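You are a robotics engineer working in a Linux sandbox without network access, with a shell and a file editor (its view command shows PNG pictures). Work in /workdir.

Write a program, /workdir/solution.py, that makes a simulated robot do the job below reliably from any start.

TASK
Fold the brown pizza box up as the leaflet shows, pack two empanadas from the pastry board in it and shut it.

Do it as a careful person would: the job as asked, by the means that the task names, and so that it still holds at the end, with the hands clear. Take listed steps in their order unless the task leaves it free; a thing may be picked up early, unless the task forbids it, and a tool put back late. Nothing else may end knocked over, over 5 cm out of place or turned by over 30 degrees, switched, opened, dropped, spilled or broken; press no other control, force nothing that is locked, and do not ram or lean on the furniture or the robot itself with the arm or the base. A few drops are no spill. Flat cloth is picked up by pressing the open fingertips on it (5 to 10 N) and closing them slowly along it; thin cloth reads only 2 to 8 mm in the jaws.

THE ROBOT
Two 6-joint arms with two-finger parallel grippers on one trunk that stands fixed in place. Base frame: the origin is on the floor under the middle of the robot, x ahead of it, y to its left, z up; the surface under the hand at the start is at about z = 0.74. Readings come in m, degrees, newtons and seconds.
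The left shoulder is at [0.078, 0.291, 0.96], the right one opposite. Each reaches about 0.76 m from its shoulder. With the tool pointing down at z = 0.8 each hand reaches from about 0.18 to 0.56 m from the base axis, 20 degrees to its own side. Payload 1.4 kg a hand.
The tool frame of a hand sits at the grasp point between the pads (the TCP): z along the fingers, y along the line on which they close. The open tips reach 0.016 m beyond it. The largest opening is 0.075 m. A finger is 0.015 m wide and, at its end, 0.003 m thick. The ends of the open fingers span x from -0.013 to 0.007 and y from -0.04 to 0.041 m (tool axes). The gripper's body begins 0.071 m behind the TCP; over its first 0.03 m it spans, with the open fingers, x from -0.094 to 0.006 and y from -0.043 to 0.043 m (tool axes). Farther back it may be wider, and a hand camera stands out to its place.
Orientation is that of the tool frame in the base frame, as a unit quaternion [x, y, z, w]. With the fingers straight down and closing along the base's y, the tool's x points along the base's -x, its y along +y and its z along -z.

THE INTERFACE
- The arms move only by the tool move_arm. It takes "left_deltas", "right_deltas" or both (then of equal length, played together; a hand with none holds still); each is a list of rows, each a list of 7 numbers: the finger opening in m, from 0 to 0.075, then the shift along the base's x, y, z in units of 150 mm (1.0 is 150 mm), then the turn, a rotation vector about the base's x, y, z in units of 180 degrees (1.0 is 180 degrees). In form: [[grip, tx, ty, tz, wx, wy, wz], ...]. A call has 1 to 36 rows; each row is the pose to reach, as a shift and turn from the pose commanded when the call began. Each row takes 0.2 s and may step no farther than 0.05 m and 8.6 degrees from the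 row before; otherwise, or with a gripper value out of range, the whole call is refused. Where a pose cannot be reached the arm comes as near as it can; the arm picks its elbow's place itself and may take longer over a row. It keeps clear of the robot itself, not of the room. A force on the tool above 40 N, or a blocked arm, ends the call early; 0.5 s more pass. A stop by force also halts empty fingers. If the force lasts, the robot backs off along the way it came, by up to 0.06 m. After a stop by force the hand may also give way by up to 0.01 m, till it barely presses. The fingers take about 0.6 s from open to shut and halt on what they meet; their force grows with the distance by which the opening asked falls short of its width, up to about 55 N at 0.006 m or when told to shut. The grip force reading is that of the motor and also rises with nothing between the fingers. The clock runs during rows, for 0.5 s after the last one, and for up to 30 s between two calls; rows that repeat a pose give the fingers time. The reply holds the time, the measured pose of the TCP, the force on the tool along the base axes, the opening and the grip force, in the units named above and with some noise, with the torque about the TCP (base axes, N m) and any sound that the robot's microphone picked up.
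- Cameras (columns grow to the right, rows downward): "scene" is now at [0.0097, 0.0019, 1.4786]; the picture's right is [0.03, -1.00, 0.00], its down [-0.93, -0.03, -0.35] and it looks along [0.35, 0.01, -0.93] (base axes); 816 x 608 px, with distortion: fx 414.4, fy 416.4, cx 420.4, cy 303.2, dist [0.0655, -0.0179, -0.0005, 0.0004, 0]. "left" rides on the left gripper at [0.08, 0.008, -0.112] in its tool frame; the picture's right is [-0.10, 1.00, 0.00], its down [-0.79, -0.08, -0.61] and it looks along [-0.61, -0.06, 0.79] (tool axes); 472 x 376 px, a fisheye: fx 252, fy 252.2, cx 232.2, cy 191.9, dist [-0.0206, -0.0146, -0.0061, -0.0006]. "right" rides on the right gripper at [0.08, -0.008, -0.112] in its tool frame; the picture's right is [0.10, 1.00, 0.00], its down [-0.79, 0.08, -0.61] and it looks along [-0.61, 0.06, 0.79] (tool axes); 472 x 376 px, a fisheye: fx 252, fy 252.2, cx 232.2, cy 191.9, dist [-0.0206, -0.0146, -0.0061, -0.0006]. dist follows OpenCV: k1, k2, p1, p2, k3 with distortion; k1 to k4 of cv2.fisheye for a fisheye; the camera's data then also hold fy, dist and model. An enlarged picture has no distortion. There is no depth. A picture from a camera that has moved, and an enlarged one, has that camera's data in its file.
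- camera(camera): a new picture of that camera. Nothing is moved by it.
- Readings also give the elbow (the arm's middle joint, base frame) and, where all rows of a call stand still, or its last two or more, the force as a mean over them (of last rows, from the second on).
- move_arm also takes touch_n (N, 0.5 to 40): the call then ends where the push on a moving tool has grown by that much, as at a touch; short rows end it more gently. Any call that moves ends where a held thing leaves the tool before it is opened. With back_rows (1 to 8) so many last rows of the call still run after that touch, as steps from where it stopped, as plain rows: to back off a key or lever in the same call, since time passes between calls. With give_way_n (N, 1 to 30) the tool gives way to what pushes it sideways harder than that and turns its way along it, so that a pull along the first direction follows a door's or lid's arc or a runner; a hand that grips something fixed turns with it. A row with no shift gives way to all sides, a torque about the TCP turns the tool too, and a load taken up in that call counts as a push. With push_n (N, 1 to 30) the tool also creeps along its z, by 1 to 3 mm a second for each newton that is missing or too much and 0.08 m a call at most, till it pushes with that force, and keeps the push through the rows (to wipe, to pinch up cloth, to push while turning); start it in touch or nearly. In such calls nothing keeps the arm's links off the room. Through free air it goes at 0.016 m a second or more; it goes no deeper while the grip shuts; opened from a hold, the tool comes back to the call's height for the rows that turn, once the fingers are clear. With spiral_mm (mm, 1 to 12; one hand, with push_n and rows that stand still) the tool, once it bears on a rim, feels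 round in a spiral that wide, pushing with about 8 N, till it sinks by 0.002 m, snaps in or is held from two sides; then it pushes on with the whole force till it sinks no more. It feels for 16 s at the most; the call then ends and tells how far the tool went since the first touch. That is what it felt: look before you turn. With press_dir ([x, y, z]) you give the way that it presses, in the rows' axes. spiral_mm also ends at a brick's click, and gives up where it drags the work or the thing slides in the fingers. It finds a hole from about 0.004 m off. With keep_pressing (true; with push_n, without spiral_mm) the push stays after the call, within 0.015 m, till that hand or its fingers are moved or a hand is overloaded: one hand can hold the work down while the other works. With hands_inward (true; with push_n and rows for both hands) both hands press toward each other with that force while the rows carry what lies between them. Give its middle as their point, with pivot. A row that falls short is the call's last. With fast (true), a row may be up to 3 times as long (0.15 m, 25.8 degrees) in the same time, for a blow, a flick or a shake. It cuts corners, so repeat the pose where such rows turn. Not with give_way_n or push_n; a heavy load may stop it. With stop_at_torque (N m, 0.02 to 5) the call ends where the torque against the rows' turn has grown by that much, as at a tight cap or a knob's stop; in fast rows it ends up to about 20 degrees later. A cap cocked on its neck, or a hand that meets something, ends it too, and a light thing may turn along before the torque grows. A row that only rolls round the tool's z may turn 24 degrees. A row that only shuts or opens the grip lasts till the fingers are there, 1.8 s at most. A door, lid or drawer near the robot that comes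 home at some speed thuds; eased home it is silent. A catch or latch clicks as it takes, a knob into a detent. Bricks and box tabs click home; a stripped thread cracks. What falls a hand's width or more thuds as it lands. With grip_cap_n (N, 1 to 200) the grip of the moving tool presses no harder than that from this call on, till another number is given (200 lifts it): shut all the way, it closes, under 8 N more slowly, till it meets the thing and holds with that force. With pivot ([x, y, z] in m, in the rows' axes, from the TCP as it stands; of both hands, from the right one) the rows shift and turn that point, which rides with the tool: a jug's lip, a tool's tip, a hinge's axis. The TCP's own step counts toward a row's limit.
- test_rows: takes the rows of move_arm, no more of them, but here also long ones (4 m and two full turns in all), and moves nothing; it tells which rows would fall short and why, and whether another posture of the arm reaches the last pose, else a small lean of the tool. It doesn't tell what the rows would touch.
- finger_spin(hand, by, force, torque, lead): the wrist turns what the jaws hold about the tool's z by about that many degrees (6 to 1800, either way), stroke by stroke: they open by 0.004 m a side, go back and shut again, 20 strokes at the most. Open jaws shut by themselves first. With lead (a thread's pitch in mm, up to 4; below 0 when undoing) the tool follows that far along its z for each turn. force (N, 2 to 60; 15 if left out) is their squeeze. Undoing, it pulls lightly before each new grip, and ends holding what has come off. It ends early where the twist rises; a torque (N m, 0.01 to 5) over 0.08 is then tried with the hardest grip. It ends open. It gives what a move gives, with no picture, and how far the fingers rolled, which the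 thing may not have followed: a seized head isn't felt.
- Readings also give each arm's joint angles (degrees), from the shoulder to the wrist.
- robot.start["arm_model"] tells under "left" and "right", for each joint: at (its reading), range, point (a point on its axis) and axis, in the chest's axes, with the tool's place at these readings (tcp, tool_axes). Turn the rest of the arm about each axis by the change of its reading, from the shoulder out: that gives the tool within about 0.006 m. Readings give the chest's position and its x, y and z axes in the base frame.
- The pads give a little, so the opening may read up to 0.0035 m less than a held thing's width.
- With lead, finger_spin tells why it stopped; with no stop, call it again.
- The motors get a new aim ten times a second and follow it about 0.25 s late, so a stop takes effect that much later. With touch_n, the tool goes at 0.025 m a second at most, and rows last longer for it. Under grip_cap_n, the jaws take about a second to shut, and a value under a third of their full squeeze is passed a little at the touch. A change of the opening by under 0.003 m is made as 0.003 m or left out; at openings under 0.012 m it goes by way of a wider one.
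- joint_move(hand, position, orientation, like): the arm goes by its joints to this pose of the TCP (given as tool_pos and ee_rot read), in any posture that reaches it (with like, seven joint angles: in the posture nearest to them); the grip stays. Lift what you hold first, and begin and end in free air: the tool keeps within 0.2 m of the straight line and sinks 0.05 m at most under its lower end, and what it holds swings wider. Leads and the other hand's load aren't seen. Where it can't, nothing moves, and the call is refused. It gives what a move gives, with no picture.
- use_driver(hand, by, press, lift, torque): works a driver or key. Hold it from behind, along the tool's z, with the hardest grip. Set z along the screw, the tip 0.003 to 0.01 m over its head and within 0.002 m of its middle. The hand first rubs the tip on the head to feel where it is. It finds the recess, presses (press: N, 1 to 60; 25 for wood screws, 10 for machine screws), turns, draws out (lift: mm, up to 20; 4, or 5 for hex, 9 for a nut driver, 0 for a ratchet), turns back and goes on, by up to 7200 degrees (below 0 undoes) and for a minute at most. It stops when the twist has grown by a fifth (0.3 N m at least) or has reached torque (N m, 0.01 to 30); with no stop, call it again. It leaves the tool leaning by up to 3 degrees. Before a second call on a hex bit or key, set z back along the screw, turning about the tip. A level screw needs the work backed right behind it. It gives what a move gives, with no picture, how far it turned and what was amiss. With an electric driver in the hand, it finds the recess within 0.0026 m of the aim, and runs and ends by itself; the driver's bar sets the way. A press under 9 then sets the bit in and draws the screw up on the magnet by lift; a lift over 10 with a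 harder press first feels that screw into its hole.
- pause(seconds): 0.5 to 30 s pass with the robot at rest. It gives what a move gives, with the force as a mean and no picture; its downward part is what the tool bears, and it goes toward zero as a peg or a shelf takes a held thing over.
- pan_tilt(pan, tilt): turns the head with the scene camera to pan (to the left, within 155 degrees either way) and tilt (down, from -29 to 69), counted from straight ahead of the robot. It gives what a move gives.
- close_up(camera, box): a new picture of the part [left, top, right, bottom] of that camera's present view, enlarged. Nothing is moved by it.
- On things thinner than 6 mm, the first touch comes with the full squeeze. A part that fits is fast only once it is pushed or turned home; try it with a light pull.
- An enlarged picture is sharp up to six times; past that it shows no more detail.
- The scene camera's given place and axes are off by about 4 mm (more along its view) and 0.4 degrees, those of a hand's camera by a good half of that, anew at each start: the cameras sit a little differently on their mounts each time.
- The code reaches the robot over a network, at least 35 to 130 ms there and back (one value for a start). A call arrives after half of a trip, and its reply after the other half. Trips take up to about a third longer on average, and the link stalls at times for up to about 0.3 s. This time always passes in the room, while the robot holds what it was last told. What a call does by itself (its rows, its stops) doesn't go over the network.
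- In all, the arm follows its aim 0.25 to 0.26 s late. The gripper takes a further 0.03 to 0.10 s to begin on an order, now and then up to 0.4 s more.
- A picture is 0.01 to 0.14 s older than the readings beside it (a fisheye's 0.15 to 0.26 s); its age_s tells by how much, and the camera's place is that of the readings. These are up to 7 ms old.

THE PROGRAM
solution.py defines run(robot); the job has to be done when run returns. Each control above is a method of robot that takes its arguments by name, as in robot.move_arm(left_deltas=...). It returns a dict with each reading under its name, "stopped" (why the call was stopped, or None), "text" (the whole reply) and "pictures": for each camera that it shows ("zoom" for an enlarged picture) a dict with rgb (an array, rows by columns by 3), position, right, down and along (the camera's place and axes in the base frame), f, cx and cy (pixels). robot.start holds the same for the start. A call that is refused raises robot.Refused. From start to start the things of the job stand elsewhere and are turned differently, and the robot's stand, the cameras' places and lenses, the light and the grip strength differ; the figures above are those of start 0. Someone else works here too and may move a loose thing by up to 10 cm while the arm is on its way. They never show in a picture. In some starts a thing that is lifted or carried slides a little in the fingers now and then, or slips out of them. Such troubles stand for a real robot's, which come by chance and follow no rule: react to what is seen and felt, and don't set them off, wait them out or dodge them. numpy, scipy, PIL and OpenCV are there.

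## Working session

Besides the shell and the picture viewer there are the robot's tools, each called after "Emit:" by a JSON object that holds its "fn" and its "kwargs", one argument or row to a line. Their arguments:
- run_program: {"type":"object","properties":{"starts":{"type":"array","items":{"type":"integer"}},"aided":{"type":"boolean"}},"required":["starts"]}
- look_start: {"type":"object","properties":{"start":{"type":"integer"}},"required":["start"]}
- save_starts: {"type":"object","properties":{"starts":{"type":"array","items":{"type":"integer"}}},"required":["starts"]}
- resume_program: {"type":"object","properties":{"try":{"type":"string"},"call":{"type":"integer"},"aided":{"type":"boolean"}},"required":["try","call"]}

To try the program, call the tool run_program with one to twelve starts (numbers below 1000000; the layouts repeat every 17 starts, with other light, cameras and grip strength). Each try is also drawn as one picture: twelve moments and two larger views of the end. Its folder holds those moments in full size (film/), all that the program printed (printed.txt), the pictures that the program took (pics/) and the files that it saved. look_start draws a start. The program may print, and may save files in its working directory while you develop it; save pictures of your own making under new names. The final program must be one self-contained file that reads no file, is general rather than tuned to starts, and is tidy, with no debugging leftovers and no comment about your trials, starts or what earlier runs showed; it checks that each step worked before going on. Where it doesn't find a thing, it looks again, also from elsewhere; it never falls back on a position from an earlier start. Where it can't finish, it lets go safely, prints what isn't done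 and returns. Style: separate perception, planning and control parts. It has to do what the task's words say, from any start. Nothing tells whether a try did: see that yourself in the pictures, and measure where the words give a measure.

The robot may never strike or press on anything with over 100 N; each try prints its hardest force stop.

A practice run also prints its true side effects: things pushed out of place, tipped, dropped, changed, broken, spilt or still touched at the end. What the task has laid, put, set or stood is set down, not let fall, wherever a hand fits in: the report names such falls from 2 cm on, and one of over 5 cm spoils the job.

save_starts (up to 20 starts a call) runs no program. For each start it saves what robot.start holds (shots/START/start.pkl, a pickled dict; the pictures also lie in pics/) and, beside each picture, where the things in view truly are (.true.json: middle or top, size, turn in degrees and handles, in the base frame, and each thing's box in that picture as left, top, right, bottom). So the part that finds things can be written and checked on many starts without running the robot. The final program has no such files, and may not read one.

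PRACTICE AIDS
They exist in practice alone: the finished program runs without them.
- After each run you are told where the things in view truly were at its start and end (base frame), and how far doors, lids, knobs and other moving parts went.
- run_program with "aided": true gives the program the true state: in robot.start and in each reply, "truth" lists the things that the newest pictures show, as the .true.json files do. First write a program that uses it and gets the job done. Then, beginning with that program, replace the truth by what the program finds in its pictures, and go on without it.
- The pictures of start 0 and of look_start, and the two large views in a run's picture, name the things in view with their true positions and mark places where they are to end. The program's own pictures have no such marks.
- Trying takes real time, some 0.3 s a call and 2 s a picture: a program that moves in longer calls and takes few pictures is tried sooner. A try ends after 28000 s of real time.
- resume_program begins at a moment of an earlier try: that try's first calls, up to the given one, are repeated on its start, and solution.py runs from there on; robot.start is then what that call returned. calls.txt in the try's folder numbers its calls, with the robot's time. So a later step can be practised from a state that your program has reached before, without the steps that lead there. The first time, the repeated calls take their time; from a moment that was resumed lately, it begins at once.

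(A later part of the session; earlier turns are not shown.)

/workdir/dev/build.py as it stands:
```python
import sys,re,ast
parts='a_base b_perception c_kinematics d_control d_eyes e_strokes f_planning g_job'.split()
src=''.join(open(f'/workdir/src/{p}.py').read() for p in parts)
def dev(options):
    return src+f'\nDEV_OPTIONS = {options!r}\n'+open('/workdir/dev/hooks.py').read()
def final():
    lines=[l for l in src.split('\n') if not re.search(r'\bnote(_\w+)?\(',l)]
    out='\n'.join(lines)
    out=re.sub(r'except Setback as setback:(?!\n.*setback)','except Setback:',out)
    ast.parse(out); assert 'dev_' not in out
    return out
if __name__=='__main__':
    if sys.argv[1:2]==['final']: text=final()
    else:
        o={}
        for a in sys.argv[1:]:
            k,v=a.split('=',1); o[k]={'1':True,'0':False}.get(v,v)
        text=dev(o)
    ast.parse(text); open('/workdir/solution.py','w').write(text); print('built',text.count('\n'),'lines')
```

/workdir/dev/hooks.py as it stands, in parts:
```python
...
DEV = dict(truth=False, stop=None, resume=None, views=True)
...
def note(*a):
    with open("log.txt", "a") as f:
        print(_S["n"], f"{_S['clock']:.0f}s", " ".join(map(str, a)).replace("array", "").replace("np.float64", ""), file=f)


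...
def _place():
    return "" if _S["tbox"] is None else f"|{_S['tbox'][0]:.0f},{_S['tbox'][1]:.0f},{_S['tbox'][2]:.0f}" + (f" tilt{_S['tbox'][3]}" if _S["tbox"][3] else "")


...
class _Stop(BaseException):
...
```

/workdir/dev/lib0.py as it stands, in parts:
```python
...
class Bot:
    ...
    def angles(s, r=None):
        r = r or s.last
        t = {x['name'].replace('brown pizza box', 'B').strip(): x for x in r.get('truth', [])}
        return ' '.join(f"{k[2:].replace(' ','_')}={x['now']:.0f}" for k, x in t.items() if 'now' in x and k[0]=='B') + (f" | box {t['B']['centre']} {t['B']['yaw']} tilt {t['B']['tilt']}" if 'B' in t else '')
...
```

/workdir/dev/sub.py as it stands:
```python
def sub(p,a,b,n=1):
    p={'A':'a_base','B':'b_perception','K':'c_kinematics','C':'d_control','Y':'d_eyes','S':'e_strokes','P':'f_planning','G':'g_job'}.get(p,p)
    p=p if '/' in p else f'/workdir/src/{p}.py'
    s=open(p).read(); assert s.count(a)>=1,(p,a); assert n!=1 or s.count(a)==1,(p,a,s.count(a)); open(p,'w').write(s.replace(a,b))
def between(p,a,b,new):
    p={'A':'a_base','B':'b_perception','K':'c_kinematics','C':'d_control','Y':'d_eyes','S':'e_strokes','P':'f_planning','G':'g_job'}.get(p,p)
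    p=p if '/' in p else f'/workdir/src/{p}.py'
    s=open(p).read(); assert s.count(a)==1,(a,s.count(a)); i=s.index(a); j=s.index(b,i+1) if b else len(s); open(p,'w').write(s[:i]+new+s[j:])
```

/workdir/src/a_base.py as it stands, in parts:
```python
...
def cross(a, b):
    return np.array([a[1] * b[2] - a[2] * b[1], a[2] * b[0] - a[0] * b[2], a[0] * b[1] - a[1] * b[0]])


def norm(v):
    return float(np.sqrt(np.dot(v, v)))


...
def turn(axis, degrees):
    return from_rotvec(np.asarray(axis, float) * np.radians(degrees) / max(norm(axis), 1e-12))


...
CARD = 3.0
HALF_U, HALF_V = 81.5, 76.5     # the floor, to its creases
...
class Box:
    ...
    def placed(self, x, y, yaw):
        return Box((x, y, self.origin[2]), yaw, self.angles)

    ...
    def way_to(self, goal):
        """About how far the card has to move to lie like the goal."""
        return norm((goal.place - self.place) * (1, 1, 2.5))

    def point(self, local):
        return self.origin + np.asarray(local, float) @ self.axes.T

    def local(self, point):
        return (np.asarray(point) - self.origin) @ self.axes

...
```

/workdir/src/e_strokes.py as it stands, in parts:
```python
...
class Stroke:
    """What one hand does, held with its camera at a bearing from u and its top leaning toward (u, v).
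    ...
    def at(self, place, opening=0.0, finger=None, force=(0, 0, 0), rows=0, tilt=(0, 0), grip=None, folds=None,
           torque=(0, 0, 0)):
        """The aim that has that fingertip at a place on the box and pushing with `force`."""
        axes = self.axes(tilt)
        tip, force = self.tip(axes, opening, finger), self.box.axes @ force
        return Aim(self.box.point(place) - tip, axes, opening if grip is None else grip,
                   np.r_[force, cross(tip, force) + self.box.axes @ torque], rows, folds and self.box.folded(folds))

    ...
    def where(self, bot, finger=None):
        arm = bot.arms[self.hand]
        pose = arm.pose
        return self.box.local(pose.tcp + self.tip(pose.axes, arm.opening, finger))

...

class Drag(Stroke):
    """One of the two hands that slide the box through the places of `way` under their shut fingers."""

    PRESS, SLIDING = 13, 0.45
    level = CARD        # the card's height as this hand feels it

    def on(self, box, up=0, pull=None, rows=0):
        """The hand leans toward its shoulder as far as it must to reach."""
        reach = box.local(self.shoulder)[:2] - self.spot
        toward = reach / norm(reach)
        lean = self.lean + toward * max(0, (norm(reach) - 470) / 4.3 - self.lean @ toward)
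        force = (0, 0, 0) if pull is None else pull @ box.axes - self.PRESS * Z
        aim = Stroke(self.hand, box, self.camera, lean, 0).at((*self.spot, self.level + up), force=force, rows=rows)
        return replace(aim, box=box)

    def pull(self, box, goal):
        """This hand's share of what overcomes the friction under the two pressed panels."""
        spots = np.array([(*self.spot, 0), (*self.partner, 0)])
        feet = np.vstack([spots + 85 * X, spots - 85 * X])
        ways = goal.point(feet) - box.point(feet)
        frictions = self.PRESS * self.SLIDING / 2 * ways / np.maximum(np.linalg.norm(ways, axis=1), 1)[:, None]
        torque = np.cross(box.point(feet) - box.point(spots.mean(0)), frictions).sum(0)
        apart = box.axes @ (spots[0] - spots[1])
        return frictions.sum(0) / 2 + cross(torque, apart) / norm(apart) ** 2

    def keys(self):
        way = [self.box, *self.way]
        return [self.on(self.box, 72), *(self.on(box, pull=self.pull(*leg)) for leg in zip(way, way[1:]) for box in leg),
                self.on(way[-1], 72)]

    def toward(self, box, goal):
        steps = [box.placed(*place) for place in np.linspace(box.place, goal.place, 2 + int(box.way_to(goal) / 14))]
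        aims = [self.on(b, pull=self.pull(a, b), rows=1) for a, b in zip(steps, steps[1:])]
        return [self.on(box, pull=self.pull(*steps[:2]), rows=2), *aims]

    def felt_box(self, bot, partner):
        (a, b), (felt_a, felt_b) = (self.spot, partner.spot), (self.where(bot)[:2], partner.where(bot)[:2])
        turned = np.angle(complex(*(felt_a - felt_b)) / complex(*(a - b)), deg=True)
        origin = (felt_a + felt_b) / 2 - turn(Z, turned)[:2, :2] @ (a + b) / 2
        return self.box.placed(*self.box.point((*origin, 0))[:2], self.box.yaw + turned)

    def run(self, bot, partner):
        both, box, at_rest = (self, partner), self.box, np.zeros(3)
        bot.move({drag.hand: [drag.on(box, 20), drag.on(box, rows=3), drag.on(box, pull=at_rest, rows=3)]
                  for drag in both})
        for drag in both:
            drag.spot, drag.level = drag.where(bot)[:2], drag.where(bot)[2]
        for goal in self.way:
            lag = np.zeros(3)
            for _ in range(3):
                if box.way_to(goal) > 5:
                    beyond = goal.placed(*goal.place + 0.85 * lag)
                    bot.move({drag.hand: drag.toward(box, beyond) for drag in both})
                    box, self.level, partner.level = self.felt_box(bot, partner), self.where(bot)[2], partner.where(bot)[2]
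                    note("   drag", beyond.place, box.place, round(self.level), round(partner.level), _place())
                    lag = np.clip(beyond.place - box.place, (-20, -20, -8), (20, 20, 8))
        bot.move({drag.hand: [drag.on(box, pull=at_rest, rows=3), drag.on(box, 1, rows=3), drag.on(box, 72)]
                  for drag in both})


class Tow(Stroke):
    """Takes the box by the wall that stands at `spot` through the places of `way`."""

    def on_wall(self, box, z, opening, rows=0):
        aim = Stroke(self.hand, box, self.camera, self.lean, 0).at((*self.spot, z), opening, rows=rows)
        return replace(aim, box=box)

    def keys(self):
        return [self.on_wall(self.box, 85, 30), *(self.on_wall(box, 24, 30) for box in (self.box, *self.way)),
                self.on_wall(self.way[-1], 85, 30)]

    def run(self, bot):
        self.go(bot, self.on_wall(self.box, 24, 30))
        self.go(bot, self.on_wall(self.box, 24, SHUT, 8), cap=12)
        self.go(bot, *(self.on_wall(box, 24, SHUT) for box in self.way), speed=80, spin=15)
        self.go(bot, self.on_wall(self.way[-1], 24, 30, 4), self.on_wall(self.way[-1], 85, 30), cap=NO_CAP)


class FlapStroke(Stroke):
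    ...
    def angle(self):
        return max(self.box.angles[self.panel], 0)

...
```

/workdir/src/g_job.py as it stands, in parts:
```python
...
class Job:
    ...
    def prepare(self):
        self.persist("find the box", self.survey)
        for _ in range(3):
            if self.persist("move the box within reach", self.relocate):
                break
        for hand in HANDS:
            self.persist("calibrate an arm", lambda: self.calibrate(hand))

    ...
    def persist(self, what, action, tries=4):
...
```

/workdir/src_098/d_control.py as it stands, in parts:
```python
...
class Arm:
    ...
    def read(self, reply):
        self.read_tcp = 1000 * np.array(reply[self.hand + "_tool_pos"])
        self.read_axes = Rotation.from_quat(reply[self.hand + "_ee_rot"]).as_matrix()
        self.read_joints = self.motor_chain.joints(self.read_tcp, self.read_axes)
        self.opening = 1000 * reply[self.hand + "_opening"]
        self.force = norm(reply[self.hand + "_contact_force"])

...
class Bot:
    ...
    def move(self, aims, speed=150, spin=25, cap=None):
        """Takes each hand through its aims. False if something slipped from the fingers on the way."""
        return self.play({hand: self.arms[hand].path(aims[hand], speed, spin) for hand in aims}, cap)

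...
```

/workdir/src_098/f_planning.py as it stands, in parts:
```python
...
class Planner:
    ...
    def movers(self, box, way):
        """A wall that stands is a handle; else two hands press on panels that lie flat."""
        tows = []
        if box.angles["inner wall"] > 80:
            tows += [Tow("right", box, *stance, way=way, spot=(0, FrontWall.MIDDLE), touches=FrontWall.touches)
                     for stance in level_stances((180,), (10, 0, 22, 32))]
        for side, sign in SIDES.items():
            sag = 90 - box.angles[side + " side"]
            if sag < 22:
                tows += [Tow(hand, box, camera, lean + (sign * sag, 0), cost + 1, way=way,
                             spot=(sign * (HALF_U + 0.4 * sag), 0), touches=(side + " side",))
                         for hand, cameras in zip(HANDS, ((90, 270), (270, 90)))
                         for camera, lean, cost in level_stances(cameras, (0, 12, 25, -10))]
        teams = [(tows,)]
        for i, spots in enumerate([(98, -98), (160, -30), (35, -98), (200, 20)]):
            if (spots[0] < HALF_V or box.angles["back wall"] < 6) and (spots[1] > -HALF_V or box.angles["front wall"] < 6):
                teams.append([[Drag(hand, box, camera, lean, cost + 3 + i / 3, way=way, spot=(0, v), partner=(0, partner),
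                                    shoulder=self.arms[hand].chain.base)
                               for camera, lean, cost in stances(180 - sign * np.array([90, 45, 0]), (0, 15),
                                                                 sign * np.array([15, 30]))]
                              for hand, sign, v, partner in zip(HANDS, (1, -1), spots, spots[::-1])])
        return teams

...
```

```bash
cd /workdir && cat > /tmp/e6.py <<'E'
exec(open('/workdir/dev/sub.py').read())
between('S','class Drag(Stroke)','class Tow','''class Drag(Stroke):
    """One of the two hands that slide the box through the places of `way` under their shut fingers."""

    SLIDING = 0.45      # the card's friction on the table
    level = CARD        # the card's height as this hand feels it

    def on(self, box, up=0, force=(0, 0, 0), rows=0):
        """The hand leans toward its shoulder as far as it must to reach."""
        reach = box.local(self.shoulder)[:2] - self.spot
        toward = reach / norm(reach)
        lean = self.lean + toward * max(0, (norm(reach) - 470) / 4.3 - self.lean @ toward)
        aim = Stroke(self.hand, box, self.camera, lean, 0).at((*self.spot, self.level + up), force=force @ box.axes, rows=rows)
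        return replace(aim, box=box)

    def force(self, box, goal):
        """This hand's press, harder if it has the longer way, and its share of the friction under the two panels."""
        spots = np.array([(*self.spot, 0), (*self.partner, 0)])
        feet = np.vstack([spots + 85 * X, spots - 85 * X])
        ways = goal.point(feet) - box.point(feet)
        lengths = np.linalg.norm(ways[:2] + ways[2:], axis=1) + 0.1
        presses = 6 + 8 * lengths / lengths.max()
        frictions = self.SLIDING / 2 * ways * (np.tile(presses, 2) / np.maximum(np.linalg.norm(ways, axis=1), 1))[:, None]
        torque = np.cross(box.point(feet) - box.point(spots.mean(0)), frictions).sum(0)
        apart = box.axes @ (spots[0] - spots[1])
        return frictions.sum(0) / 2 + cross(torque, apart) / norm(apart) ** 2 - presses[0] * Z

    def keys(self):
        way = [self.box, *self.way]
        return [self.on(self.box, 72), *(self.on(box, force=self.force(*leg)) for leg in zip(way, way[1:]) for box in leg),
                self.on(way[-1], 72)]

    def toward(self, box, goal):
        steps = [box.placed(*place) for place in np.linspace(box.place, goal.place, 2 + int(box.way_to(goal) / 14))]
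        aims = [self.on(b, force=self.force(a, b), rows=1) for a, b in zip(steps, steps[1:])]
        return [self.on(box, force=self.force(*steps[:2]), rows=2), *aims]

    def felt_box(self, bot, partner):
        (a, b), (felt_a, felt_b) = (self.spot, partner.spot), (self.where(bot)[:2], partner.where(bot)[:2])
        turned = np.angle(complex(*(felt_a - felt_b)) / complex(*(a - b)), deg=True)
        origin = (felt_a + felt_b) / 2 - turn(Z, turned)[:2, :2] @ (a + b) / 2
        return self.box.placed(*self.box.point((*origin, 0))[:2], self.box.yaw + turned)

    def run(self, bot, partner):
        both, box = (self, partner), self.box
        bot.move({drag.hand: [drag.on(box, 20), drag.on(box, rows=3), drag.on(box, force=-13 * Z, rows=3)] for drag in both})
        for drag in both:
            drag.spot, drag.level = drag.where(bot)[:2], drag.where(bot)[2]
        for goal in self.way:
            bot.move({drag.hand: drag.toward(box, goal) for drag in both})
            box, self.level, partner.level = self.felt_box(bot, partner), self.where(bot)[2], partner.where(bot)[2]
            note("   drag", goal.place, box.place, round(self.level), round(partner.level), _place(), self.spot, partner.spot)
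        bot.move({drag.hand: [drag.on(box, force=-6 * Z, rows=3), drag.on(box, 1, rows=2), drag.on(box, 72)] for drag in both})


''')
sub('P','[(98, -98), (160, -30), (35, -98), (200, 20)]','[(170, -145), (170, -98), (98, -98), (160, -30), (35, -98), (200, 20)]')
sub('P','''(spots[1] > -HALF_V or box.angles["front wall"] < 6):''','''(spots[1] > -HALF_V or box.angles["front wall"] < 6):''')
sub('G','''        for _ in range(3):
            if self.persist("move''','''        for _ in range(4):
            if self.persist("move''')
E
python3 /tmp/e6.py; grep -n "_dev_relocate" -A8 dev/hooks.py | head -5; cat >> dev/hooks.py <<'E'


_calibrate = Job.calibrate


def _dev_calibrate(self, hand):
    if DEV["stop"] == "calibrate":
        raise _Stop()
    return _calibrate(self, hand)


Job.calibrate = _dev_calibrate
E
python3 dev/build.py truth=0 stop=calibrate; (V=1 timeout 280 python3 dev/dry2.py 0:1 12:1 > /tmp/d1.txt 2>&1 &  V=1 timeout 280 python3 dev/dry2.py 6:1 14:1 > /tmp/d2.txt 2>&1; wait); cat /tmp/d1.txt /tmp/d2.txt | cut -c1-170
```

```text
144:def _dev_relocate(self):
145-    if DEV["stop"] == "relocate":
146-        _dump((self, {k: v for k, v in _S.items() if k not in ("robot", "job")}), f"ck_{_S['n']}.pkl")
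147-        raise _Stop()
148-    return _relocate(self)
built 2978 lines
start 0 1 moves 5 whole calls 703 pics 112 robot 924s cpu 128s
    5 6s relocation Drag [355. 210.  15.] spare 1 serves 7 of 21
    5 6s cpu 39.4
    133 187s relocation Tow [370. 240.  15.] spare 1 serves 5 of 19
    133 187s cpu 37.1
    261 369s relocation Tow [310. 240.  25.] spare 1 serves 4 of 14
    261 369s cpu 37.4
    313 447s CLOSE 542 -10 Straighten(left, 90, [14.  0.])
    323 465s CLOSE 542 -10 Straighten(right, 235, [-14. -15.])
    341 489s relocation Tow [385. 150.   5.] spare 1 serves 4 of 11
    459 628s relocation Tow [385. 120.  -5.] spare 1 serves 7 of 7
CRASH ard = (card_votes(tan(top.rgb), view.card_tan, top.seen) > 0) & (cv2.dilate(card, disc(3)) == 0)
                 ~~~~~~~~~~^^^^^^^^^^^^^^^^^^^^^^^^^^^^^^^^^^^^^^^
  File "solution.py", line 309, in card_votes
    return np.float32(np.clip((colour - card + 0.14) / 0.07, -1, 1) * seen)
                               ~~~~~~~^~~~~~
TypeError: unsupported operand type(s) for -: 'float' and 'NoneType'

start 12 1 moves 0 startpic calls 5 pics 2 robot 6s cpu 0s
    TypeError: unsupported operand type(s) for -: 'float' and 'NoneType'
start 6 1 moves 3 whole calls 675 pics 102 robot 911s cpu 37s
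    5 5s relocation Drag [460. 120.  15.] spare 1 serves 7 of 21
    5 5s cpu 8.9
    245 338s relocation Tow [445. 240. -25.] spare 1 serves 1 of 14
    245 338s cpu 14.7
    325 478s relocation Tow [430. 120.  -5.] spare 1 serves 4 of 11
CRASH ard = (card_votes(tan(top.rgb), view.card_tan, top.seen) > 0) & (cv2.dilate(card, disc(3)) == 0)
                 ~~~~~~~~~~^^^^^^^^^^^^^^^^^^^^^^^^^^^^^^^^^^^^^^^
  File "solution.py", line 309, in card_votes
    return np.float32(np.clip((colour - card + 0.14) / 0.07, -1, 1) * seen)
                               ~~~~~~~^~~~~~
TypeError: unsupported operand type(s) for -: 'float' and 'NoneType'

start 14 1 moves 0 startpic calls 3 pics 2 robot 2s cpu 0s
    TypeError: unsupported operand type(s) for -: 'float' and 'NoneType'
```

Emit:
{"fn": "run_program", "kwargs": {
  "starts": [85,72,80,74,78,84],
  "aided": true
}}

```text
start 85: the program ran to its end; ended at 121 s after 49 calls; force stops 0; side effects: none; picture: runs/100_start85/film.png
truly, at the start (base frame, m): brown pizza box middle [0.261, 0.141, 0.741], turned -39.0 degrees; empanada middle [0.296, -0.126, 0.769], turned -121.0 degrees; brown pizza box inside top [0.262, 0.142, 0.743], turned -39.0 degrees; empanada middle [0.372, -0.18, 0.769], turned -133.0 degrees; pastry board middle [0.334, -0.153, 0.747], turned -126.0 degrees; brown pizza box right side middle [0.342, 0.076, 0.741], turned to 0.0 degrees (shut 90.0, open 0.0); brown pizza box right back ear middle [0.403, 0.152, 0.741], turned to 0.0 degrees (shut 90.0, open 0.0); brown pizza box back wall middle [0.323, 0.217, 0.741], turned to -0.0 degrees (shut 90.0, open 0.0); brown pizza box right front ear middle [0.279, -0.002, 0.741], turned to -0.0 degrees (shut 90.0,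 open 0.0); brown pizza box front wall middle [0.2, 0.064, 0.741], turned to -0.0 degrees (shut 90.0, open 0.0); brown pizza box wall top middle [0.184, 0.045, 0.741], turned to 0.0 degrees (shut 90.0, open 0.0); brown pizza box left side middle [0.181, 0.205, 0.741], turned to 0.0 degrees (shut 90.0, open 0.0); brown pizza box inner wall middle [0.169, 0.026, 0.741], turned to 0.0 degrees (shut 90.0, open 0.0); rusty sieve middle [0.42, -0.33, 0.786], turned -90.0 degrees; brown pizza box left back ear middle [0.242, 0.281, 0.741], turned to 0.0 degrees (shut 90.0, open 0.0); brown pizza box right lid wing middle [0.456, 0.233, 0.741], turned to 0.0 degrees (shut 90.0, open 0.0)
truly, at the end (base frame, m): brown pizza box middle [0.348, 0.193, 0.742], turned 11.0 degrees; empanada middle [0.296, -0.126, 0.769], turned -121.0 degrees; brown pizza box inside top [0.348, 0.194, 0.743], turned 11.0 degrees; empanada middle [0.372, -0.18, 0.769], turned -133.0 degrees; new sieve middle [0.31, -0.41, 0.786], turned -90.0 degrees; ring nut middle [0.21, -0.44, 0.75], turned 180.0 degrees; brown pizza box lid flap middle [0.295, 0.467, 0.742], turned to 0.4 degrees (shut 90.0, open 0.0); brown pizza box lid middle [0.312, 0.38, 0.741], turned to 0.0 degrees (shut 90.0, open 0.0); brown pizza box left lid wing middle [0.22, 0.365, 0.742], turned to 0.1 degrees (shut 90.0, open 0.0); brown pizza box right lid wing middle [0.403, 0.401, 0.742], turned to 0.1 degrees (shut 90.0, open 0.0); rusty sieve middle [0.42, -0.33, 0.786], turned -90.0 degrees; brown pizza box back wall middle [0.33, 0.289, 0.742], turned to -0.0 degrees (shut 90.0, open 0.0); brown pizza box left back ear middle [0.229, 0.269, 0.742], turned to 0.1 degrees (shut 90.0, open 0.0); brown pizza box right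 back ear middle [0.431, 0.308, 0.742], turned to 0.1 degrees (shut 90.0, open 0.0); brown pizza box left side middle [0.247, 0.173, 0.742], turned to 0.1 degrees (shut 90.0, open 0.0); scrap tray middle [0.31, -0.75, 0.755], turned -90.0 degrees
truly, parts that move: brown pizza box right side turns from 90 (shut) to 0 (open) degrees: 0 at the start, 0 to 0.1 on the way, 0 at the end; brown pizza box right back ear turns from 90 (shut) to 0 (open) degrees: 0 at the start, 0 to 0.1 on the way, 0.1 at the end; brown pizza box back wall turns from 90 (shut) to 0 (open) degrees: -0 at the start, -0 to -0 on the way, -0 at the end; brown pizza box right front ear turns from 90 (shut) to 0 (open) degrees: -0 at the start, -0 to 0.1 on the way, 0.1 at the end; brown pizza box front wall turns from 90 (shut) to 0 (open) degrees: -0 at the start, -0 to 0.2 on the way, 0 at the end; brown pizza box wall top turns from 90 (shut) to 0 (open) degrees: 0 at the start, 0 to 0.3 on the way, 0.3 at the end; brown pizza box left side turns from 90 (shut) to 0 (open) degrees: 0 at the start, 0 to 0.1 on the way, 0.1 at the end; brown pizza box inner wall turns from 90 (shut) to 0 (open) degrees: 0 at the start, 0 to 0 on the way, -0 at the end

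start 72: the program ran to its end; ended at 87 s after 49 calls; force stops 0; side effects: none; picture: runs/100_start72/film.png
truly, at the start (base frame, m): brown pizza box middle [0.274, 0.017, 0.741], turned -13.0 degrees; empanada middle [0.252, -0.275, 0.769], turned -106.0 degrees; brown pizza box inside top [0.274, 0.019, 0.743], turned -13.0 degrees; empanada middle [0.339, -0.309, 0.769], turned -118.0 degrees; pastry board middle [0.295, -0.292, 0.747], turned -111.0 degrees; rusty sieve middle [0.42, -0.48, 0.786], turned -90.0 degrees; brown pizza box lid flap middle [0.336, 0.29, 0.741], turned to 0.0 degrees (shut 90.0, open 0.0); brown pizza box left lid wing middle [0.226, 0.227, 0.741], turned to 0.0 degrees (shut 90.0, open 0.0); brown pizza box lid middle [0.316, 0.204, 0.741], turned to 0.0 degrees (shut 90.0, open 0.0); new sieve middle [0.31, -0.56, 0.786], turned -90.0 degrees; brown pizza box right lid wing middle [0.408, 0.186, 0.741], turned to 0.0 degrees (shut 90.0, open 0.0); brown pizza box right front ear middle [0.352, -0.104, 0.741], turned to -0.0 degrees (shut 90.0, open 0.0); brown pizza box inner wall middle [0.241, -0.127, 0.741], turned to 0.0 degrees (shut 90.0, open 0.0); brown pizza box wall top middle [0.247, -0.103, 0.741], turned to -0.0 degrees (shut 90.0, open 0.0); brown pizza box back wall middle [0.296, 0.113, 0.741], turned to -0.0 degrees (shut 90.0, open 0.0); brown pizza box left back ear middle [0.195, 0.135, 0.741], turned to 0.0 degrees (shut 90.0, open 0.0)
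truly, at the end (base frame, m): brown pizza box middle [0.351, 0.057, 0.742], turned 5.0 degrees; empanada middle [0.252, -0.275, 0.769], turned -106.0 degrees; brown pizza box inside top [0.351, 0.059, 0.743], turned 5.0 degrees; empanada middle [0.339, -0.309, 0.769], turned -118.0 degrees; new sieve middle [0.31, -0.56, 0.786], turned -90.0 degrees; rusty sieve middle [0.42, -0.48, 0.786], turned -90.0 degrees; ring nut middle [0.21, -0.59, 0.75], turned 180.0 degrees; brown pizza box lid flap middle [0.328, 0.336, 0.742], turned to 0.0 degrees (shut 90.0, open 0.0); pastry board middle [0.295, -0.292, 0.747], turned -111.0 degrees; brown pizza box left lid wing middle [0.242, 0.243, 0.742], turned to 0.1 degrees (shut 90.0, open 0.0); brown pizza box lid middle [0.335, 0.248, 0.741], turned to 0.0 degrees (shut 90.0, open 0.0); brown pizza box right lid wing middle [0.428, 0.258, 0.742], turned to 0.1 degrees (shut 90.0, open 0.0); brown pizza box left back ear middle [0.24, 0.146, 0.742], turned to 0.0 degrees (shut 90.0, open 0.0); brown pizza box back wall middle [0.343, 0.155, 0.742], turned to -0.0 degrees (shut 90.0, open 0.0); brown pizza box right back ear middle [0.446, 0.163, 0.742], turned to 0.0 degrees (shut 90.0, open 0.0); leaflet middle [0.658, -0.548, 0.873], turned -84.0 degrees
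truly, parts that move: brown pizza box lid flap turns from 90 (shut) to 0 (open) degrees: 0 at the start, 0 to 0 on the way, 0 at the end; brown pizza box left lid wing turns from 90 (shut) to 0 (open) degrees: 0 at the start, 0 to 0.1 on the way, 0.1 at the end; brown pizza box lid turns from 90 (shut) to 0 (open) degrees: 0 at the start, 0 to 0 on the way, 0 at the end; brown pizza box right lid wing turns from 90 (shut) to 0 (open) degrees: 0 at the start, 0 to 0.1 on the way, 0.1 at the end; brown pizza box right front ear turns from 90 (shut) to 0 (open) degrees: -0 at the start, -0 to -0 on the way, 0 at the end; brown pizza box inner wall turns from 90 (shut) to 0 (open) degrees: 0 at the start, 0 to 0.1 on the way, 0.1 at the end; brown pizza box wall top turns from 90 (shut) to 0 (open) degrees: -0 at the start, -0.1 to 0.1 on the way, -0 at the end; brown pizza box back wall turns from 90 (shut) to 0 (open) degrees: -0 at the start, -0.1 to -0 on the way, -0 at the end

start 80: the program ran to its end; ended at 115 s after 43 calls; force stops 0; side effects: none; picture: runs/100_start80/film.png
truly, at the start (base frame, m): brown pizza box middle [0.333, 0.183, 0.741], turned -6.0 degrees; empanada middle [0.339, -0.156, 0.769], turned 23.0 degrees; brown pizza box inside top [0.333, 0.185, 0.743], turned -6.0 degrees; empanada middle [0.386, -0.237, 0.769], turned 35.0 degrees; new sieve middle [0.36, -0.46, 0.786], turned -90.0 degrees; brown pizza box front wall middle [0.324, 0.086, 0.741], turned to -0.0 degrees (shut 90.0, open 0.0); brown pizza box right side middle [0.436, 0.173, 0.741], turned to 0.0 degrees (shut 90.0, open 0.0); brown pizza box wall top middle [0.321, 0.061, 0.741], turned to -0.0 degrees (shut 90.0, open 0.0); ring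 nut middle [0.26, -0.49, 0.75], turned 180.0 degrees; brown pizza box right front ear middle [0.426, 0.074, 0.741], turned to -0.0 degrees (shut 90.0, open 0.0); brown pizza box back wall middle [0.343, 0.281, 0.741], turned to -0.0 degrees (shut 90.0, open 0.0); brown pizza box inner wall middle [0.319, 0.036, 0.741], turned to 0.0 degrees (shut 90.0, open 0.0); brown pizza box left side middle [0.23, 0.193, 0.741], turned to 0.0 degrees (shut 90.0, open 0.0); brown pizza box right back ear middle [0.445, 0.271, 0.741], turned to 0.0 degrees (shut 90.0, open 0.0); brown pizza box left front ear middle [0.221, 0.093, 0.741], turned to -0.0 degrees (shut 90.0, open 0.0); brown pizza box left back ear middle [0.24, 0.29, 0.741], turned to 0.0 degrees (shut 90.0, open 0.0)
truly, at the end (base frame, m): brown pizza box middle [0.364, 0.176, 0.742], turned 22.0 degrees; empanada middle [0.339, -0.156, 0.769], turned 23.0 degrees; brown pizza box inside top [0.364, 0.178, 0.743], turned 22.0 degrees; empanada middle [0.386, -0.237, 0.769], turned 35.0 degrees; new sieve middle [0.36, -0.46, 0.786], turned -90.0 degrees; ring nut middle [0.26, -0.49, 0.75], turned 180.0 degrees; brown pizza box lid flap middle [0.259, 0.435, 0.742], turned to 0.3 degrees (shut 90.0, open 0.0); brown pizza box lid middle [0.292, 0.353, 0.741], turned to 0.0 degrees (shut 90.0, open 0.0); brown pizza box right lid wing middle [0.378, 0.391, 0.742], turned to 0.1 degrees (shut 90.0, open 0.0); brown pizza box left lid wing middle [0.205, 0.321, 0.742], turned to 0.1 degrees (shut 90.0, open 0.0); rusty sieve middle [0.47, -0.38, 0.786], turned -90.0 degrees; brown pizza box back wall middle [0.327, 0.267, 0.742], turned to -0.0 degrees (shut 90.0, open 0.0); brown pizza box right back ear middle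 [0.423, 0.305, 0.742], turned to 0.0 degrees (shut 90.0, open 0.0); brown pizza box left back ear middle [0.232, 0.228, 0.742], turned to 0.0 degrees (shut 90.0, open 0.0); pastry board middle [0.363, -0.196, 0.747], turned 30.0 degrees; brown pizza box right side middle [0.46, 0.215, 0.742], turned to 0.0 degrees (shut 90.0, open 0.0)
truly, parts that move: brown pizza box front wall turns from 90 (shut) to 0 (open) degrees: -0 at the start, -0.1 to -0 on the way, 0 at the end; brown pizza box right side turns from 90 (shut) to 0 (open) degrees: 0 at the start, 0 to 0 on the way, 0 at the end; brown pizza box wall top turns from 90 (shut) to 0 (open) degrees: -0 at the start, -0.1 to -0 on the way, -0 at the end; brown pizza box right front ear turns from 90 (shut) to 0 (open) degrees: -0 at the start, -0 to -0 on the way, 0 at the end; brown pizza box back wall turns from 90 (shut) to 0 (open) degrees: -0 at the start, -0 to -0 on the way, -0 at the end; brown pizza box inner wall turns from 90 (shut) to 0 (open) degrees: 0 at the start, 0 to 0.1 on the way, 0 at the end; brown pizza box left side turns from 90 (shut) to 0 (open) degrees: 0 at the start, 0 to 0 on the way, 0 at the end; brown pizza box right back ear turns from 90 (shut) to 0 (open) degrees: 0 at the start, 0 to 0 on the way, 0 at the end

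start 74: the program ran to its end; ended at 70 s after 41 calls; force stops 0; side effects: none; picture: runs/100_start74/film.png
truly, at the start (base frame, m): brown pizza box middle [0.473, 0.114, 0.741], turned -34.0 degrees; empanada middle [0.475, -0.25, 0.769], turned 164.0 degrees; brown pizza box inside top [0.474, 0.116, 0.743], turned -34.0 degrees; empanada middle [0.49, -0.158, 0.769], turned 176.0 degrees; ring nut middle [0.41, -0.49, 0.75], turned 180.0 degrees; new sieve middle [0.51, -0.46, 0.786], turned -90.0 degrees; brown pizza box left lid wing middle [0.504, 0.327, 0.741], turned to 0.0 degrees (shut 90.0, open 0.0); brown pizza box left back ear middle [0.442, 0.253, 0.741], turned to 0.0 degrees (shut 90.0, open 0.0); brown pizza box lid flap middle [0.629, 0.346, 0.741], turned to 0.0 degrees (shut 90.0, open 0.0); brown pizza box lid middle [0.579, 0.273, 0.741], turned to 0.0 degrees (shut 90.0, open 0.0); brown pizza box left side middle [0.387, 0.172, 0.741], turned to 0.0 degrees (shut 90.0, open 0.0); rusty sieve middle [0.62, -0.38, 0.786], turned -90.0 degrees; pastry board middle [0.483, -0.204, 0.747], turned 171.0 degrees; brown pizza box back wall middle [0.527, 0.196, 0.741], turned to -0.0 degrees (shut 90.0, open 0.0)
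truly, at the end (base frame, m): brown pizza box middle [0.46, 0.131, 0.742], turned 14.0 degrees; empanada middle [0.475, -0.25, 0.769], turned 164.0 degrees; brown pizza box inside top [0.459, 0.133, 0.743], turned 14.0 degrees; empanada middle [0.49, -0.158, 0.769], turned 176.0 degrees; ring nut middle [0.41, -0.49, 0.75], turned 180.0 degrees; brown pizza box lid flap middle [0.392, 0.403, 0.742], turned to 0.1 degrees (shut 90.0, open 0.0); brown pizza box left lid wing middle [0.322, 0.297, 0.742], turned to 0.2 degrees (shut 90.0, open 0.0); new sieve middle [0.51, -0.46, 0.786], turned -90.0 degrees; brown pizza box lid middle [0.413, 0.317, 0.741], turned to 0.0 degrees (shut 90.0, open 0.0); brown pizza box left back ear middle [0.336, 0.201, 0.742], turned to 0.0 degrees (shut 90.0, open 0.0); brown pizza box right lid wing middle [0.503, 0.342, 0.742], turned to 0.1 degrees (shut 90.0, open 0.0); brown pizza box back wall middle [0.436, 0.227, 0.741], turned to -0.0 degrees (shut 90.0, open 0.0); pastry board middle [0.483, -0.204, 0.747], turned 171.0 degrees; rusty sieve middle [0.62, -0.38, 0.786], turned -90.0 degrees; brown pizza box right back ear middle [0.536, 0.251, 0.742], turned to 0.0 degrees (shut 90.0, open 0.0); brown pizza box left side middle [0.36, 0.106, 0.742], turned to 0.0 degrees (shut 90.0, open 0.0)
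truly, parts that move: brown pizza box left lid wing turns from 90 (shut) to 0 (open) degrees: 0 at the start, 0 to 0.2 on the way, 0.2 at the end; brown pizza box left back ear turns from 90 (shut) to 0 (open) degrees: 0 at the start, 0 to 0 on the way, 0 at the end; brown pizza box lid flap turns from 90 (shut) to 0 (open) degrees: 0 at the start, 0 to 0.1 on the way, 0.1 at the end; brown pizza box lid turns from 90 (shut) to 0 (open) degrees: 0 at the start, 0 to 0.1 on the way, 0 at the end; brown pizza box left side turns from 90 (shut) to 0 (open) degrees: 0 at the start, 0 to 0 on the way, 0 at the end; brown pizza box back wall turns from 90 (shut) to 0 (open) degrees: -0 at the start, -0.1 to -0 on the way, -0 at the end; brown pizza box left front ear turns from 90 (shut) to 0 (open) degrees: -0 at the start, -0 to -0 on the way, 0 at the end; brown pizza box right lid wing turns from 90 (shut) to 0 (open) degrees: 0 at the start, 0 to 0.1 on the way, 0.1 at the end

start 78: the program ran to its end; ended at 35 s after 26 calls; force stops 0; side effects: none; picture: runs/100_start78/film.png
truly, at the start (base frame, m): brown pizza box middle [0.322, 0.086, 0.741], turned 1.0 degrees; empanada middle [0.257, -0.207, 0.769], turned 95.0 degrees; brown pizza box inside top [0.322, 0.087, 0.743], turned 1.0 degrees; empanada middle [0.348, -0.188, 0.769], turned 107.0 degrees; brown pizza box back wall middle [0.32, 0.184, 0.741], turned to -0.0 degrees (shut 90.0, open 0.0); brown pizza box left side middle [0.219, 0.083, 0.741], turned to 0.0 degrees (shut 90.0, open 0.0); brown pizza box left back ear middle [0.217, 0.181, 0.741], turned to 0.0 degrees (shut 90.0, open 0.0); brown pizza box right side middle [0.425, 0.088, 0.741], turned to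 0.0 degrees (shut 90.0, open 0.0); pastry board middle [0.302, -0.197, 0.747], turned 102.0 degrees; brown pizza box right back ear middle [0.423, 0.186, 0.741], turned to 0.0 degrees (shut 90.0, open 0.0); brown pizza box front wall middle [0.325, -0.013, 0.741], turned to -0.0 degrees (shut 90.0, open 0.0); brown pizza box lid middle [0.317, 0.277, 0.741], turned to 0.0 degrees (shut 90.0, open 0.0); brown pizza box inner wall middle [0.326, -0.062, 0.741], turned to 0.0 degrees (shut 90.0, open 0.0); brown pizza box wall top middle [0.325, -0.037, 0.741], turned to -0.0 degrees (shut 90.0, open 0.0); brown pizza box left lid wing middle [0.224, 0.277, 0.741], turned to 0.0 degrees (shut 90.0, open 0.0); brown pizza box left front ear middle [0.222, -0.017, 0.741], turned to -0.0 degrees (shut 90.0, open 0.0)
truly, at the end (base frame, m): brown pizza box middle [0.323, 0.111, 0.742], turned 4.0 degrees; empanada middle [0.257, -0.207, 0.769], turned 95.0 degrees; brown pizza box inside top [0.322, 0.113, 0.743], turned 4.0 degrees; empanada middle [0.348, -0.188, 0.769], turned 107.0 degrees; new sieve middle [0.31, -0.41, 0.786], turned -90.0 degrees; ring nut middle [0.21, -0.44, 0.75], turned 180.0 degrees; brown pizza box lid flap middle [0.302, 0.39, 0.742], turned to 0.0 degrees (shut 90.0, open 0.0); rusty sieve middle [0.42, -0.33, 0.786], turned -90.0 degrees; brown pizza box lid middle [0.308, 0.302, 0.741], turned to 0.0 degrees (shut 90.0, open 0.0); brown pizza box left lid wing middle [0.215, 0.297, 0.742], turned to 0.0 degrees (shut 90.0, open 0.0); brown pizza box right lid wing middle [0.401, 0.311, 0.742], turned to 0.0 degrees (shut 90.0, open 0.0); brown pizza box back wall middle [0.315, 0.209, 0.742], turned to -0.0 degrees (shut 90.0, open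 0.0); pastry board middle [0.302, -0.197, 0.747], turned 102.0 degrees; brown pizza box left back ear middle [0.213, 0.201, 0.742], turned to 0.0 degrees (shut 90.0, open 0.0); brown pizza box right back ear middle [0.418, 0.216, 0.742], turned to 0.0 degrees (shut 90.0, open 0.0); scrap tray middle [0.31, -0.75, 0.755], turned -90.0 degrees
truly, parts that move: brown pizza box back wall turns from 90 (shut) to 0 (open) degrees: -0 at the start, -0 to -0 on the way, -0 at the end; brown pizza box left side turns from 90 (shut) to 0 (open) degrees: 0 at the start, 0 to 0 on the way, 0 at the end; brown pizza box left back ear turns from 90 (shut) to 0 (open) degrees: 0 at the start, 0 to 0 on the way, 0 at the end; brown pizza box right side turns from 90 (shut) to 0 (open) degrees: 0 at the start, 0 to 0 on the way, 0 at the end; brown pizza box right back ear turns from 90 (shut) to 0 (open) degrees: 0 at the start, 0 to 0 on the way, 0 at the end; brown pizza box front wall turns from 90 (shut) to 0 (open) degrees: -0 at the start, -0 to -0 on the way, -0 at the end; brown pizza box lid turns from 90 (shut) to 0 (open) degrees: 0 at the start, 0 to 0 on the way, 0 at the end; brown pizza box inner wall turns from 90 (shut) to 0 (open) degrees: 0 at the start, 0 to 0.1 on the way, 0.1 at the end

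start 84: the program ran to its end; ended at 62 s after 26 calls; force stops 0; side effects: none; picture: runs/100_start84/film.png
truly, at the start (base frame, m): brown pizza box middle [0.387, 0.152, 0.741], turned -6.0 degrees; empanada middle [0.333, -0.188, 0.769], turned 117.0 degrees; brown pizza box inside top [0.387, 0.153, 0.743], turned -6.0 degrees; empanada middle [0.41, -0.136, 0.769], turned 129.0 degrees; new sieve middle [0.36, -0.46, 0.786], turned -90.0 degrees; ring nut middle [0.26, -0.49, 0.75], turned 180.0 degrees; brown pizza box left front ear middle [0.274, 0.063, 0.741], turned to -0.0 degrees (shut 90.0, open 0.0); brown pizza box left side middle [0.285, 0.163, 0.741], turned to 0.0 degrees (shut 90.0, open 0.0); brown pizza box front wall middle [0.377, 0.054, 0.741], turned to -0.0 degrees (shut 90.0, open 0.0); rusty sieve middle [0.47, -0.38, 0.786], turned -90.0 degrees; brown pizza box wall top middle [0.374, 0.029, 0.741], turned to -0.0 degrees (shut 90.0, open 0.0); brown pizza box inner wall middle [0.372, 0.005, 0.741], turned to 0.0 degrees (shut 90.0, open 0.0); brown pizza box left back ear middle [0.295, 0.26, 0.741], turned to 0.0 degrees (shut 90.0, open 0.0); brown pizza box back wall middle [0.398, 0.249, 0.741], turned to -0.0 degrees (shut 90.0, open 0.0); brown pizza box right front ear middle [0.479, 0.041, 0.741], turned to -0.0 degrees (shut 90.0, open 0.0); brown pizza box right side middle [0.49, 0.141, 0.741], turned to 0.0 degrees (shut 90.0, open 0.0)
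truly, at the end (base frame, m): brown pizza box middle [0.379, 0.15, 0.742], turned 3.0 degrees; empanada middle [0.333, -0.188, 0.769], turned 117.0 degrees; brown pizza box inside top [0.379, 0.152, 0.743], turned 3.0 degrees; empanada middle [0.41, -0.136, 0.769], turned 129.0 degrees; new sieve middle [0.36, -0.46, 0.786], turned -90.0 degrees; ring nut middle [0.26, -0.49, 0.75], turned 180.0 degrees; brown pizza box lid flap middle [0.362, 0.429, 0.742], turned to 0.2 degrees (shut 90.0, open 0.0); brown pizza box left lid wing middle [0.274, 0.338, 0.742], turned to 0.1 degrees (shut 90.0, open 0.0); brown pizza box lid middle [0.368, 0.341, 0.741], turned to 0.0 degrees (shut 90.0, open 0.0); rusty sieve middle [0.47, -0.38, 0.786], turned -90.0 degrees; brown pizza box left back ear middle [0.27, 0.241, 0.742], turned to 0.0 degrees (shut 90.0, open 0.0); brown pizza box right lid wing middle [0.46, 0.349, 0.742], turned to 0.1 degrees (shut 90.0, open 0.0); brown pizza box back wall middle [0.373, 0.248, 0.742], turned to -0.0 degrees (shut 90.0, open 0.0); brown pizza box right back ear middle [0.476, 0.253, 0.742], turned to 0.0 degrees (shut 90.0, open 0.0); pastry board middle [0.372, -0.162, 0.747], turned 124.0 degrees; brown pizza box left side middle [0.276, 0.144, 0.742], turned to 0.0 degrees (shut 90.0, open 0.0)
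truly, parts that move: brown pizza box left front ear turns from 90 (shut) to 0 (open) degrees: -0 at the start, -0 to -0 on the way, 0 at the end; brown pizza box left side turns from 90 (shut) to 0 (open) degrees: 0 at the start, 0 to 0 on the way, 0 at the end; brown pizza box front wall turns from 90 (shut) to 0 (open) degrees: -0 at the start, -0 to -0 on the way, 0 at the end; brown pizza box wall top turns from 90 (shut) to 0 (open) degrees: -0 at the start, -0.1 to -0 on the way, -0.1 at the end; brown pizza box inner wall turns from 90 (shut) to 0 (open) degrees: 0 at the start, 0 to 0.1 on the way, 0.1 at the end; brown pizza box left back ear turns from 90 (shut) to 0 (open) degrees: 0 at the start, 0 to 0 on the way, 0 at the end; brown pizza box back wall turns from 90 (shut) to 0 (open) degrees: -0 at the start, -0 to -0 on the way, -0 at the end; brown pizza box right front ear turns from 90 (shut) to 0 (open) degrees: -0 at the start, -0 to -0 on the way, 0 at the end
```

```bash
cd /workdir && for f in runs/100_*/log.txt; do echo == $f; grep "drag\|relocation\|STOP\|SETBACK" $f | cut -c1-170; grep LOOK $f | tail -1; done; grep -n "Surroundings" dev/dry2.py
```

```text
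== runs/100_start72/log.txt
9 5s relocation (Drag(left, 90, [ 0. 15.]), Drag(right, 270, [  0. -15.])) [355.  60.   5.] spare 1 serves 14 of 21
18 33s    drag [355.  60.   5.] [376.5  68.8  11. ] -1 -6 |318,49,-6 [ -2.1 170. ] [  -3.1 -149.9]
30 48s relocation (Drag(left, 90, [ 0. 15.]), Drag(right, 270, [  0. -15.])) [355.  60.   5.] spare 1 serves 14 of 21
39 74s    drag [355.  60.   5.] [363.   61.5   8.2] 0 -5 |350,57,4 [ -4.7 170.7] [  -5.  -148.1]
49 87s STOPPED
48 87s LOOK [356.5  56.5   4.6]  err[ 5.5 -0.5 -0.4]
== runs/100_start74/log.txt
7 3s relocation (Drag(left, 135, [ 0. 15.]), Drag(right, 270, [  0. -15.])) [460. 120.  15.] spare 1 serves 7 of 21
16 26s    drag [460. 120.  15.] [451.5 121.4  17.2] -1 0 |448,128,7 [ -4.9 166.6] [  -4.4 -145. ]
24 36s relocation (Drag(left, 90, [ 0. 15.]), Drag(right, 270, [  0. -15.])) [460. 120.  15.] spare 1 serves 7 of 21
33 59s    drag [460. 120.  15.] [457.4 119.9  15.4] -1 0 |459,130,13 [ -6.  170.2] [  -4.6 -144.5]
41 70s STOPPED
40 70s LOOK [452.  121.   14.1]  err[ -8.  -10.    0.1]
== runs/100_start78/log.txt
9 8s relocation (Drag(left, 90, [ 0. 15.]), Drag(right, 270, [  0. -15.])) [325. 120.   5.] spare 1 serves 2 of 21
18 23s    drag [325. 120.   5.] [325.7 118.1   4.4] 1 0 |323,111,4 [ -3.4 169.6] [  -2.5 -144.7]
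26 34s STOPPED
25 34s LOOK [325.2 112.2   4.2]  err[2.2 1.2 0.2]
== runs/100_start80/log.txt
7 4s relocation (Drag(left, 90, [ 0. 15.]), Drag(right, 270, [  0. -15.])) [370. 180.  25.] spare 1 serves 14 of 21
16 49s    drag [370. 180.  25.] [371.8 183.2  27. ] -2 -5 |362,177,17 [ -4.  167.8] [  -4.3 -147.8]
26 62s relocation (Drag(left, 90, [ 0. 15.]), Drag(right, 270, [  0. -15.])) [370. 180.  25.] spare 1 serves 14 of 21
35 103s    drag [370. 180.  25.] [380.8 183.   29.5] -2 -3 |365,176,22 [ -5.5 170.3] [  -5.8 -144.3]
43 114s STOPPED
42 114s LOOK [365.  177.8  22.2]  err[1.  1.8 0.2]
== runs/100_start84/log.txt
7 5s relocation (Drag(left, 90, [ 0. 15.]), Drag(right, 270, [  0. -15.])) [385. 150.   5.] spare 1 serves 7 of 21
16 49s    drag [385. 150.   5.] [381.1 149.9   7.2] -1 -3 |379,150,3 [ -4.3 170.2] [  -4.3 -144.4]
26 62s STOPPED
25 62s LOOK [387.  148.5   3.3]  err[ 8.  -1.5  0.3]
== runs/100_start85/log.txt
9 8s relocation (Drag(left, 135, [ 0. 15.]), Drag(right, 270, [ 15. -15.])) [355. 210.  15.] spare 1 serves 7 of 21
18 54s    drag [355. 210.  15.] [371.  209.3  25.8] -1 -12 |325,174,-9 [  0.7 158.6] [ -1.5 -34.1]
30 65s relocation (Drag(left, 90, [ 0. 15.]), Drag(right, 270, [  0. -15.])) [355. 210.  15.] spare 1 serves 7 of 21
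39 109s    drag [355. 210.  15.] [362.8 216.6  21.3] 2 -12 |348,193,11 [ -2.7 169.2] [  -4.4 -149.4]
49 121s STOPPED
48 121s LOOK [353.3 200.5  10.9]  err[ 5.3  7.5 -0.1]
64:        if 'sur' not in W: W['sur']=g.Surroundings(scene(self),box0,emp0,*self.table_edges)
```

```bash
cd /workdir && grep -n "def scene" -A6 dev/dry2.py | head -12; sed -i "s/if 'sur' not in W: W\['sur'\]=g.Surroundings(scene(self),/if 'sur' not in W: _v=scene(self); _v.card_tan=_v.card_tan or 0.25; W['sur']=g.Surroundings(_v,/" dev/dry2.py; (timeout 280 python3 dev/dry2.py 12:1 3:1 > /tmp/d1.txt 2>&1 &  timeout 280 python3 dev/dry2.py 14:1 2:1 > /tmp/d2.txt 2>&1; wait); cat /tmp/d1.txt /tmp/d2.txt | cut -c1-170; python3 dev/build.py truth=0
```

```text
45:    def scene(self,*a):
46-        if whole: return whole
47-        v=g.View(start['pictures']['scene']); arms=[g.Arm(h,start) for h in g.HANDS]
48-        v.hide([E.SHELF]+[s for a in arms for s in a.shape.solids()],3); return v
49-    def cp(b): return g.Box(b.origin,b.yaw,b.angles)
50-    def pic(x): W['pics']+=1; return x
51-    def fb(self,table): self.table_edges=g.find_table_edges(scene(self),W['box']); return pic(cp(W['box']))
start 12 1 moves 3 startpic calls 675 pics 103 robot 878s cpu 78s
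start 3 1 moves 2 whole calls 663 pics 98 robot 858s cpu 63s
start 14 1 moves 4 startpic calls 685 pics 107 robot 914s cpu 112s
start 2 1 moves 2 whole calls 663 pics 98 robot 865s cpu 40s
built 2978 lines
```

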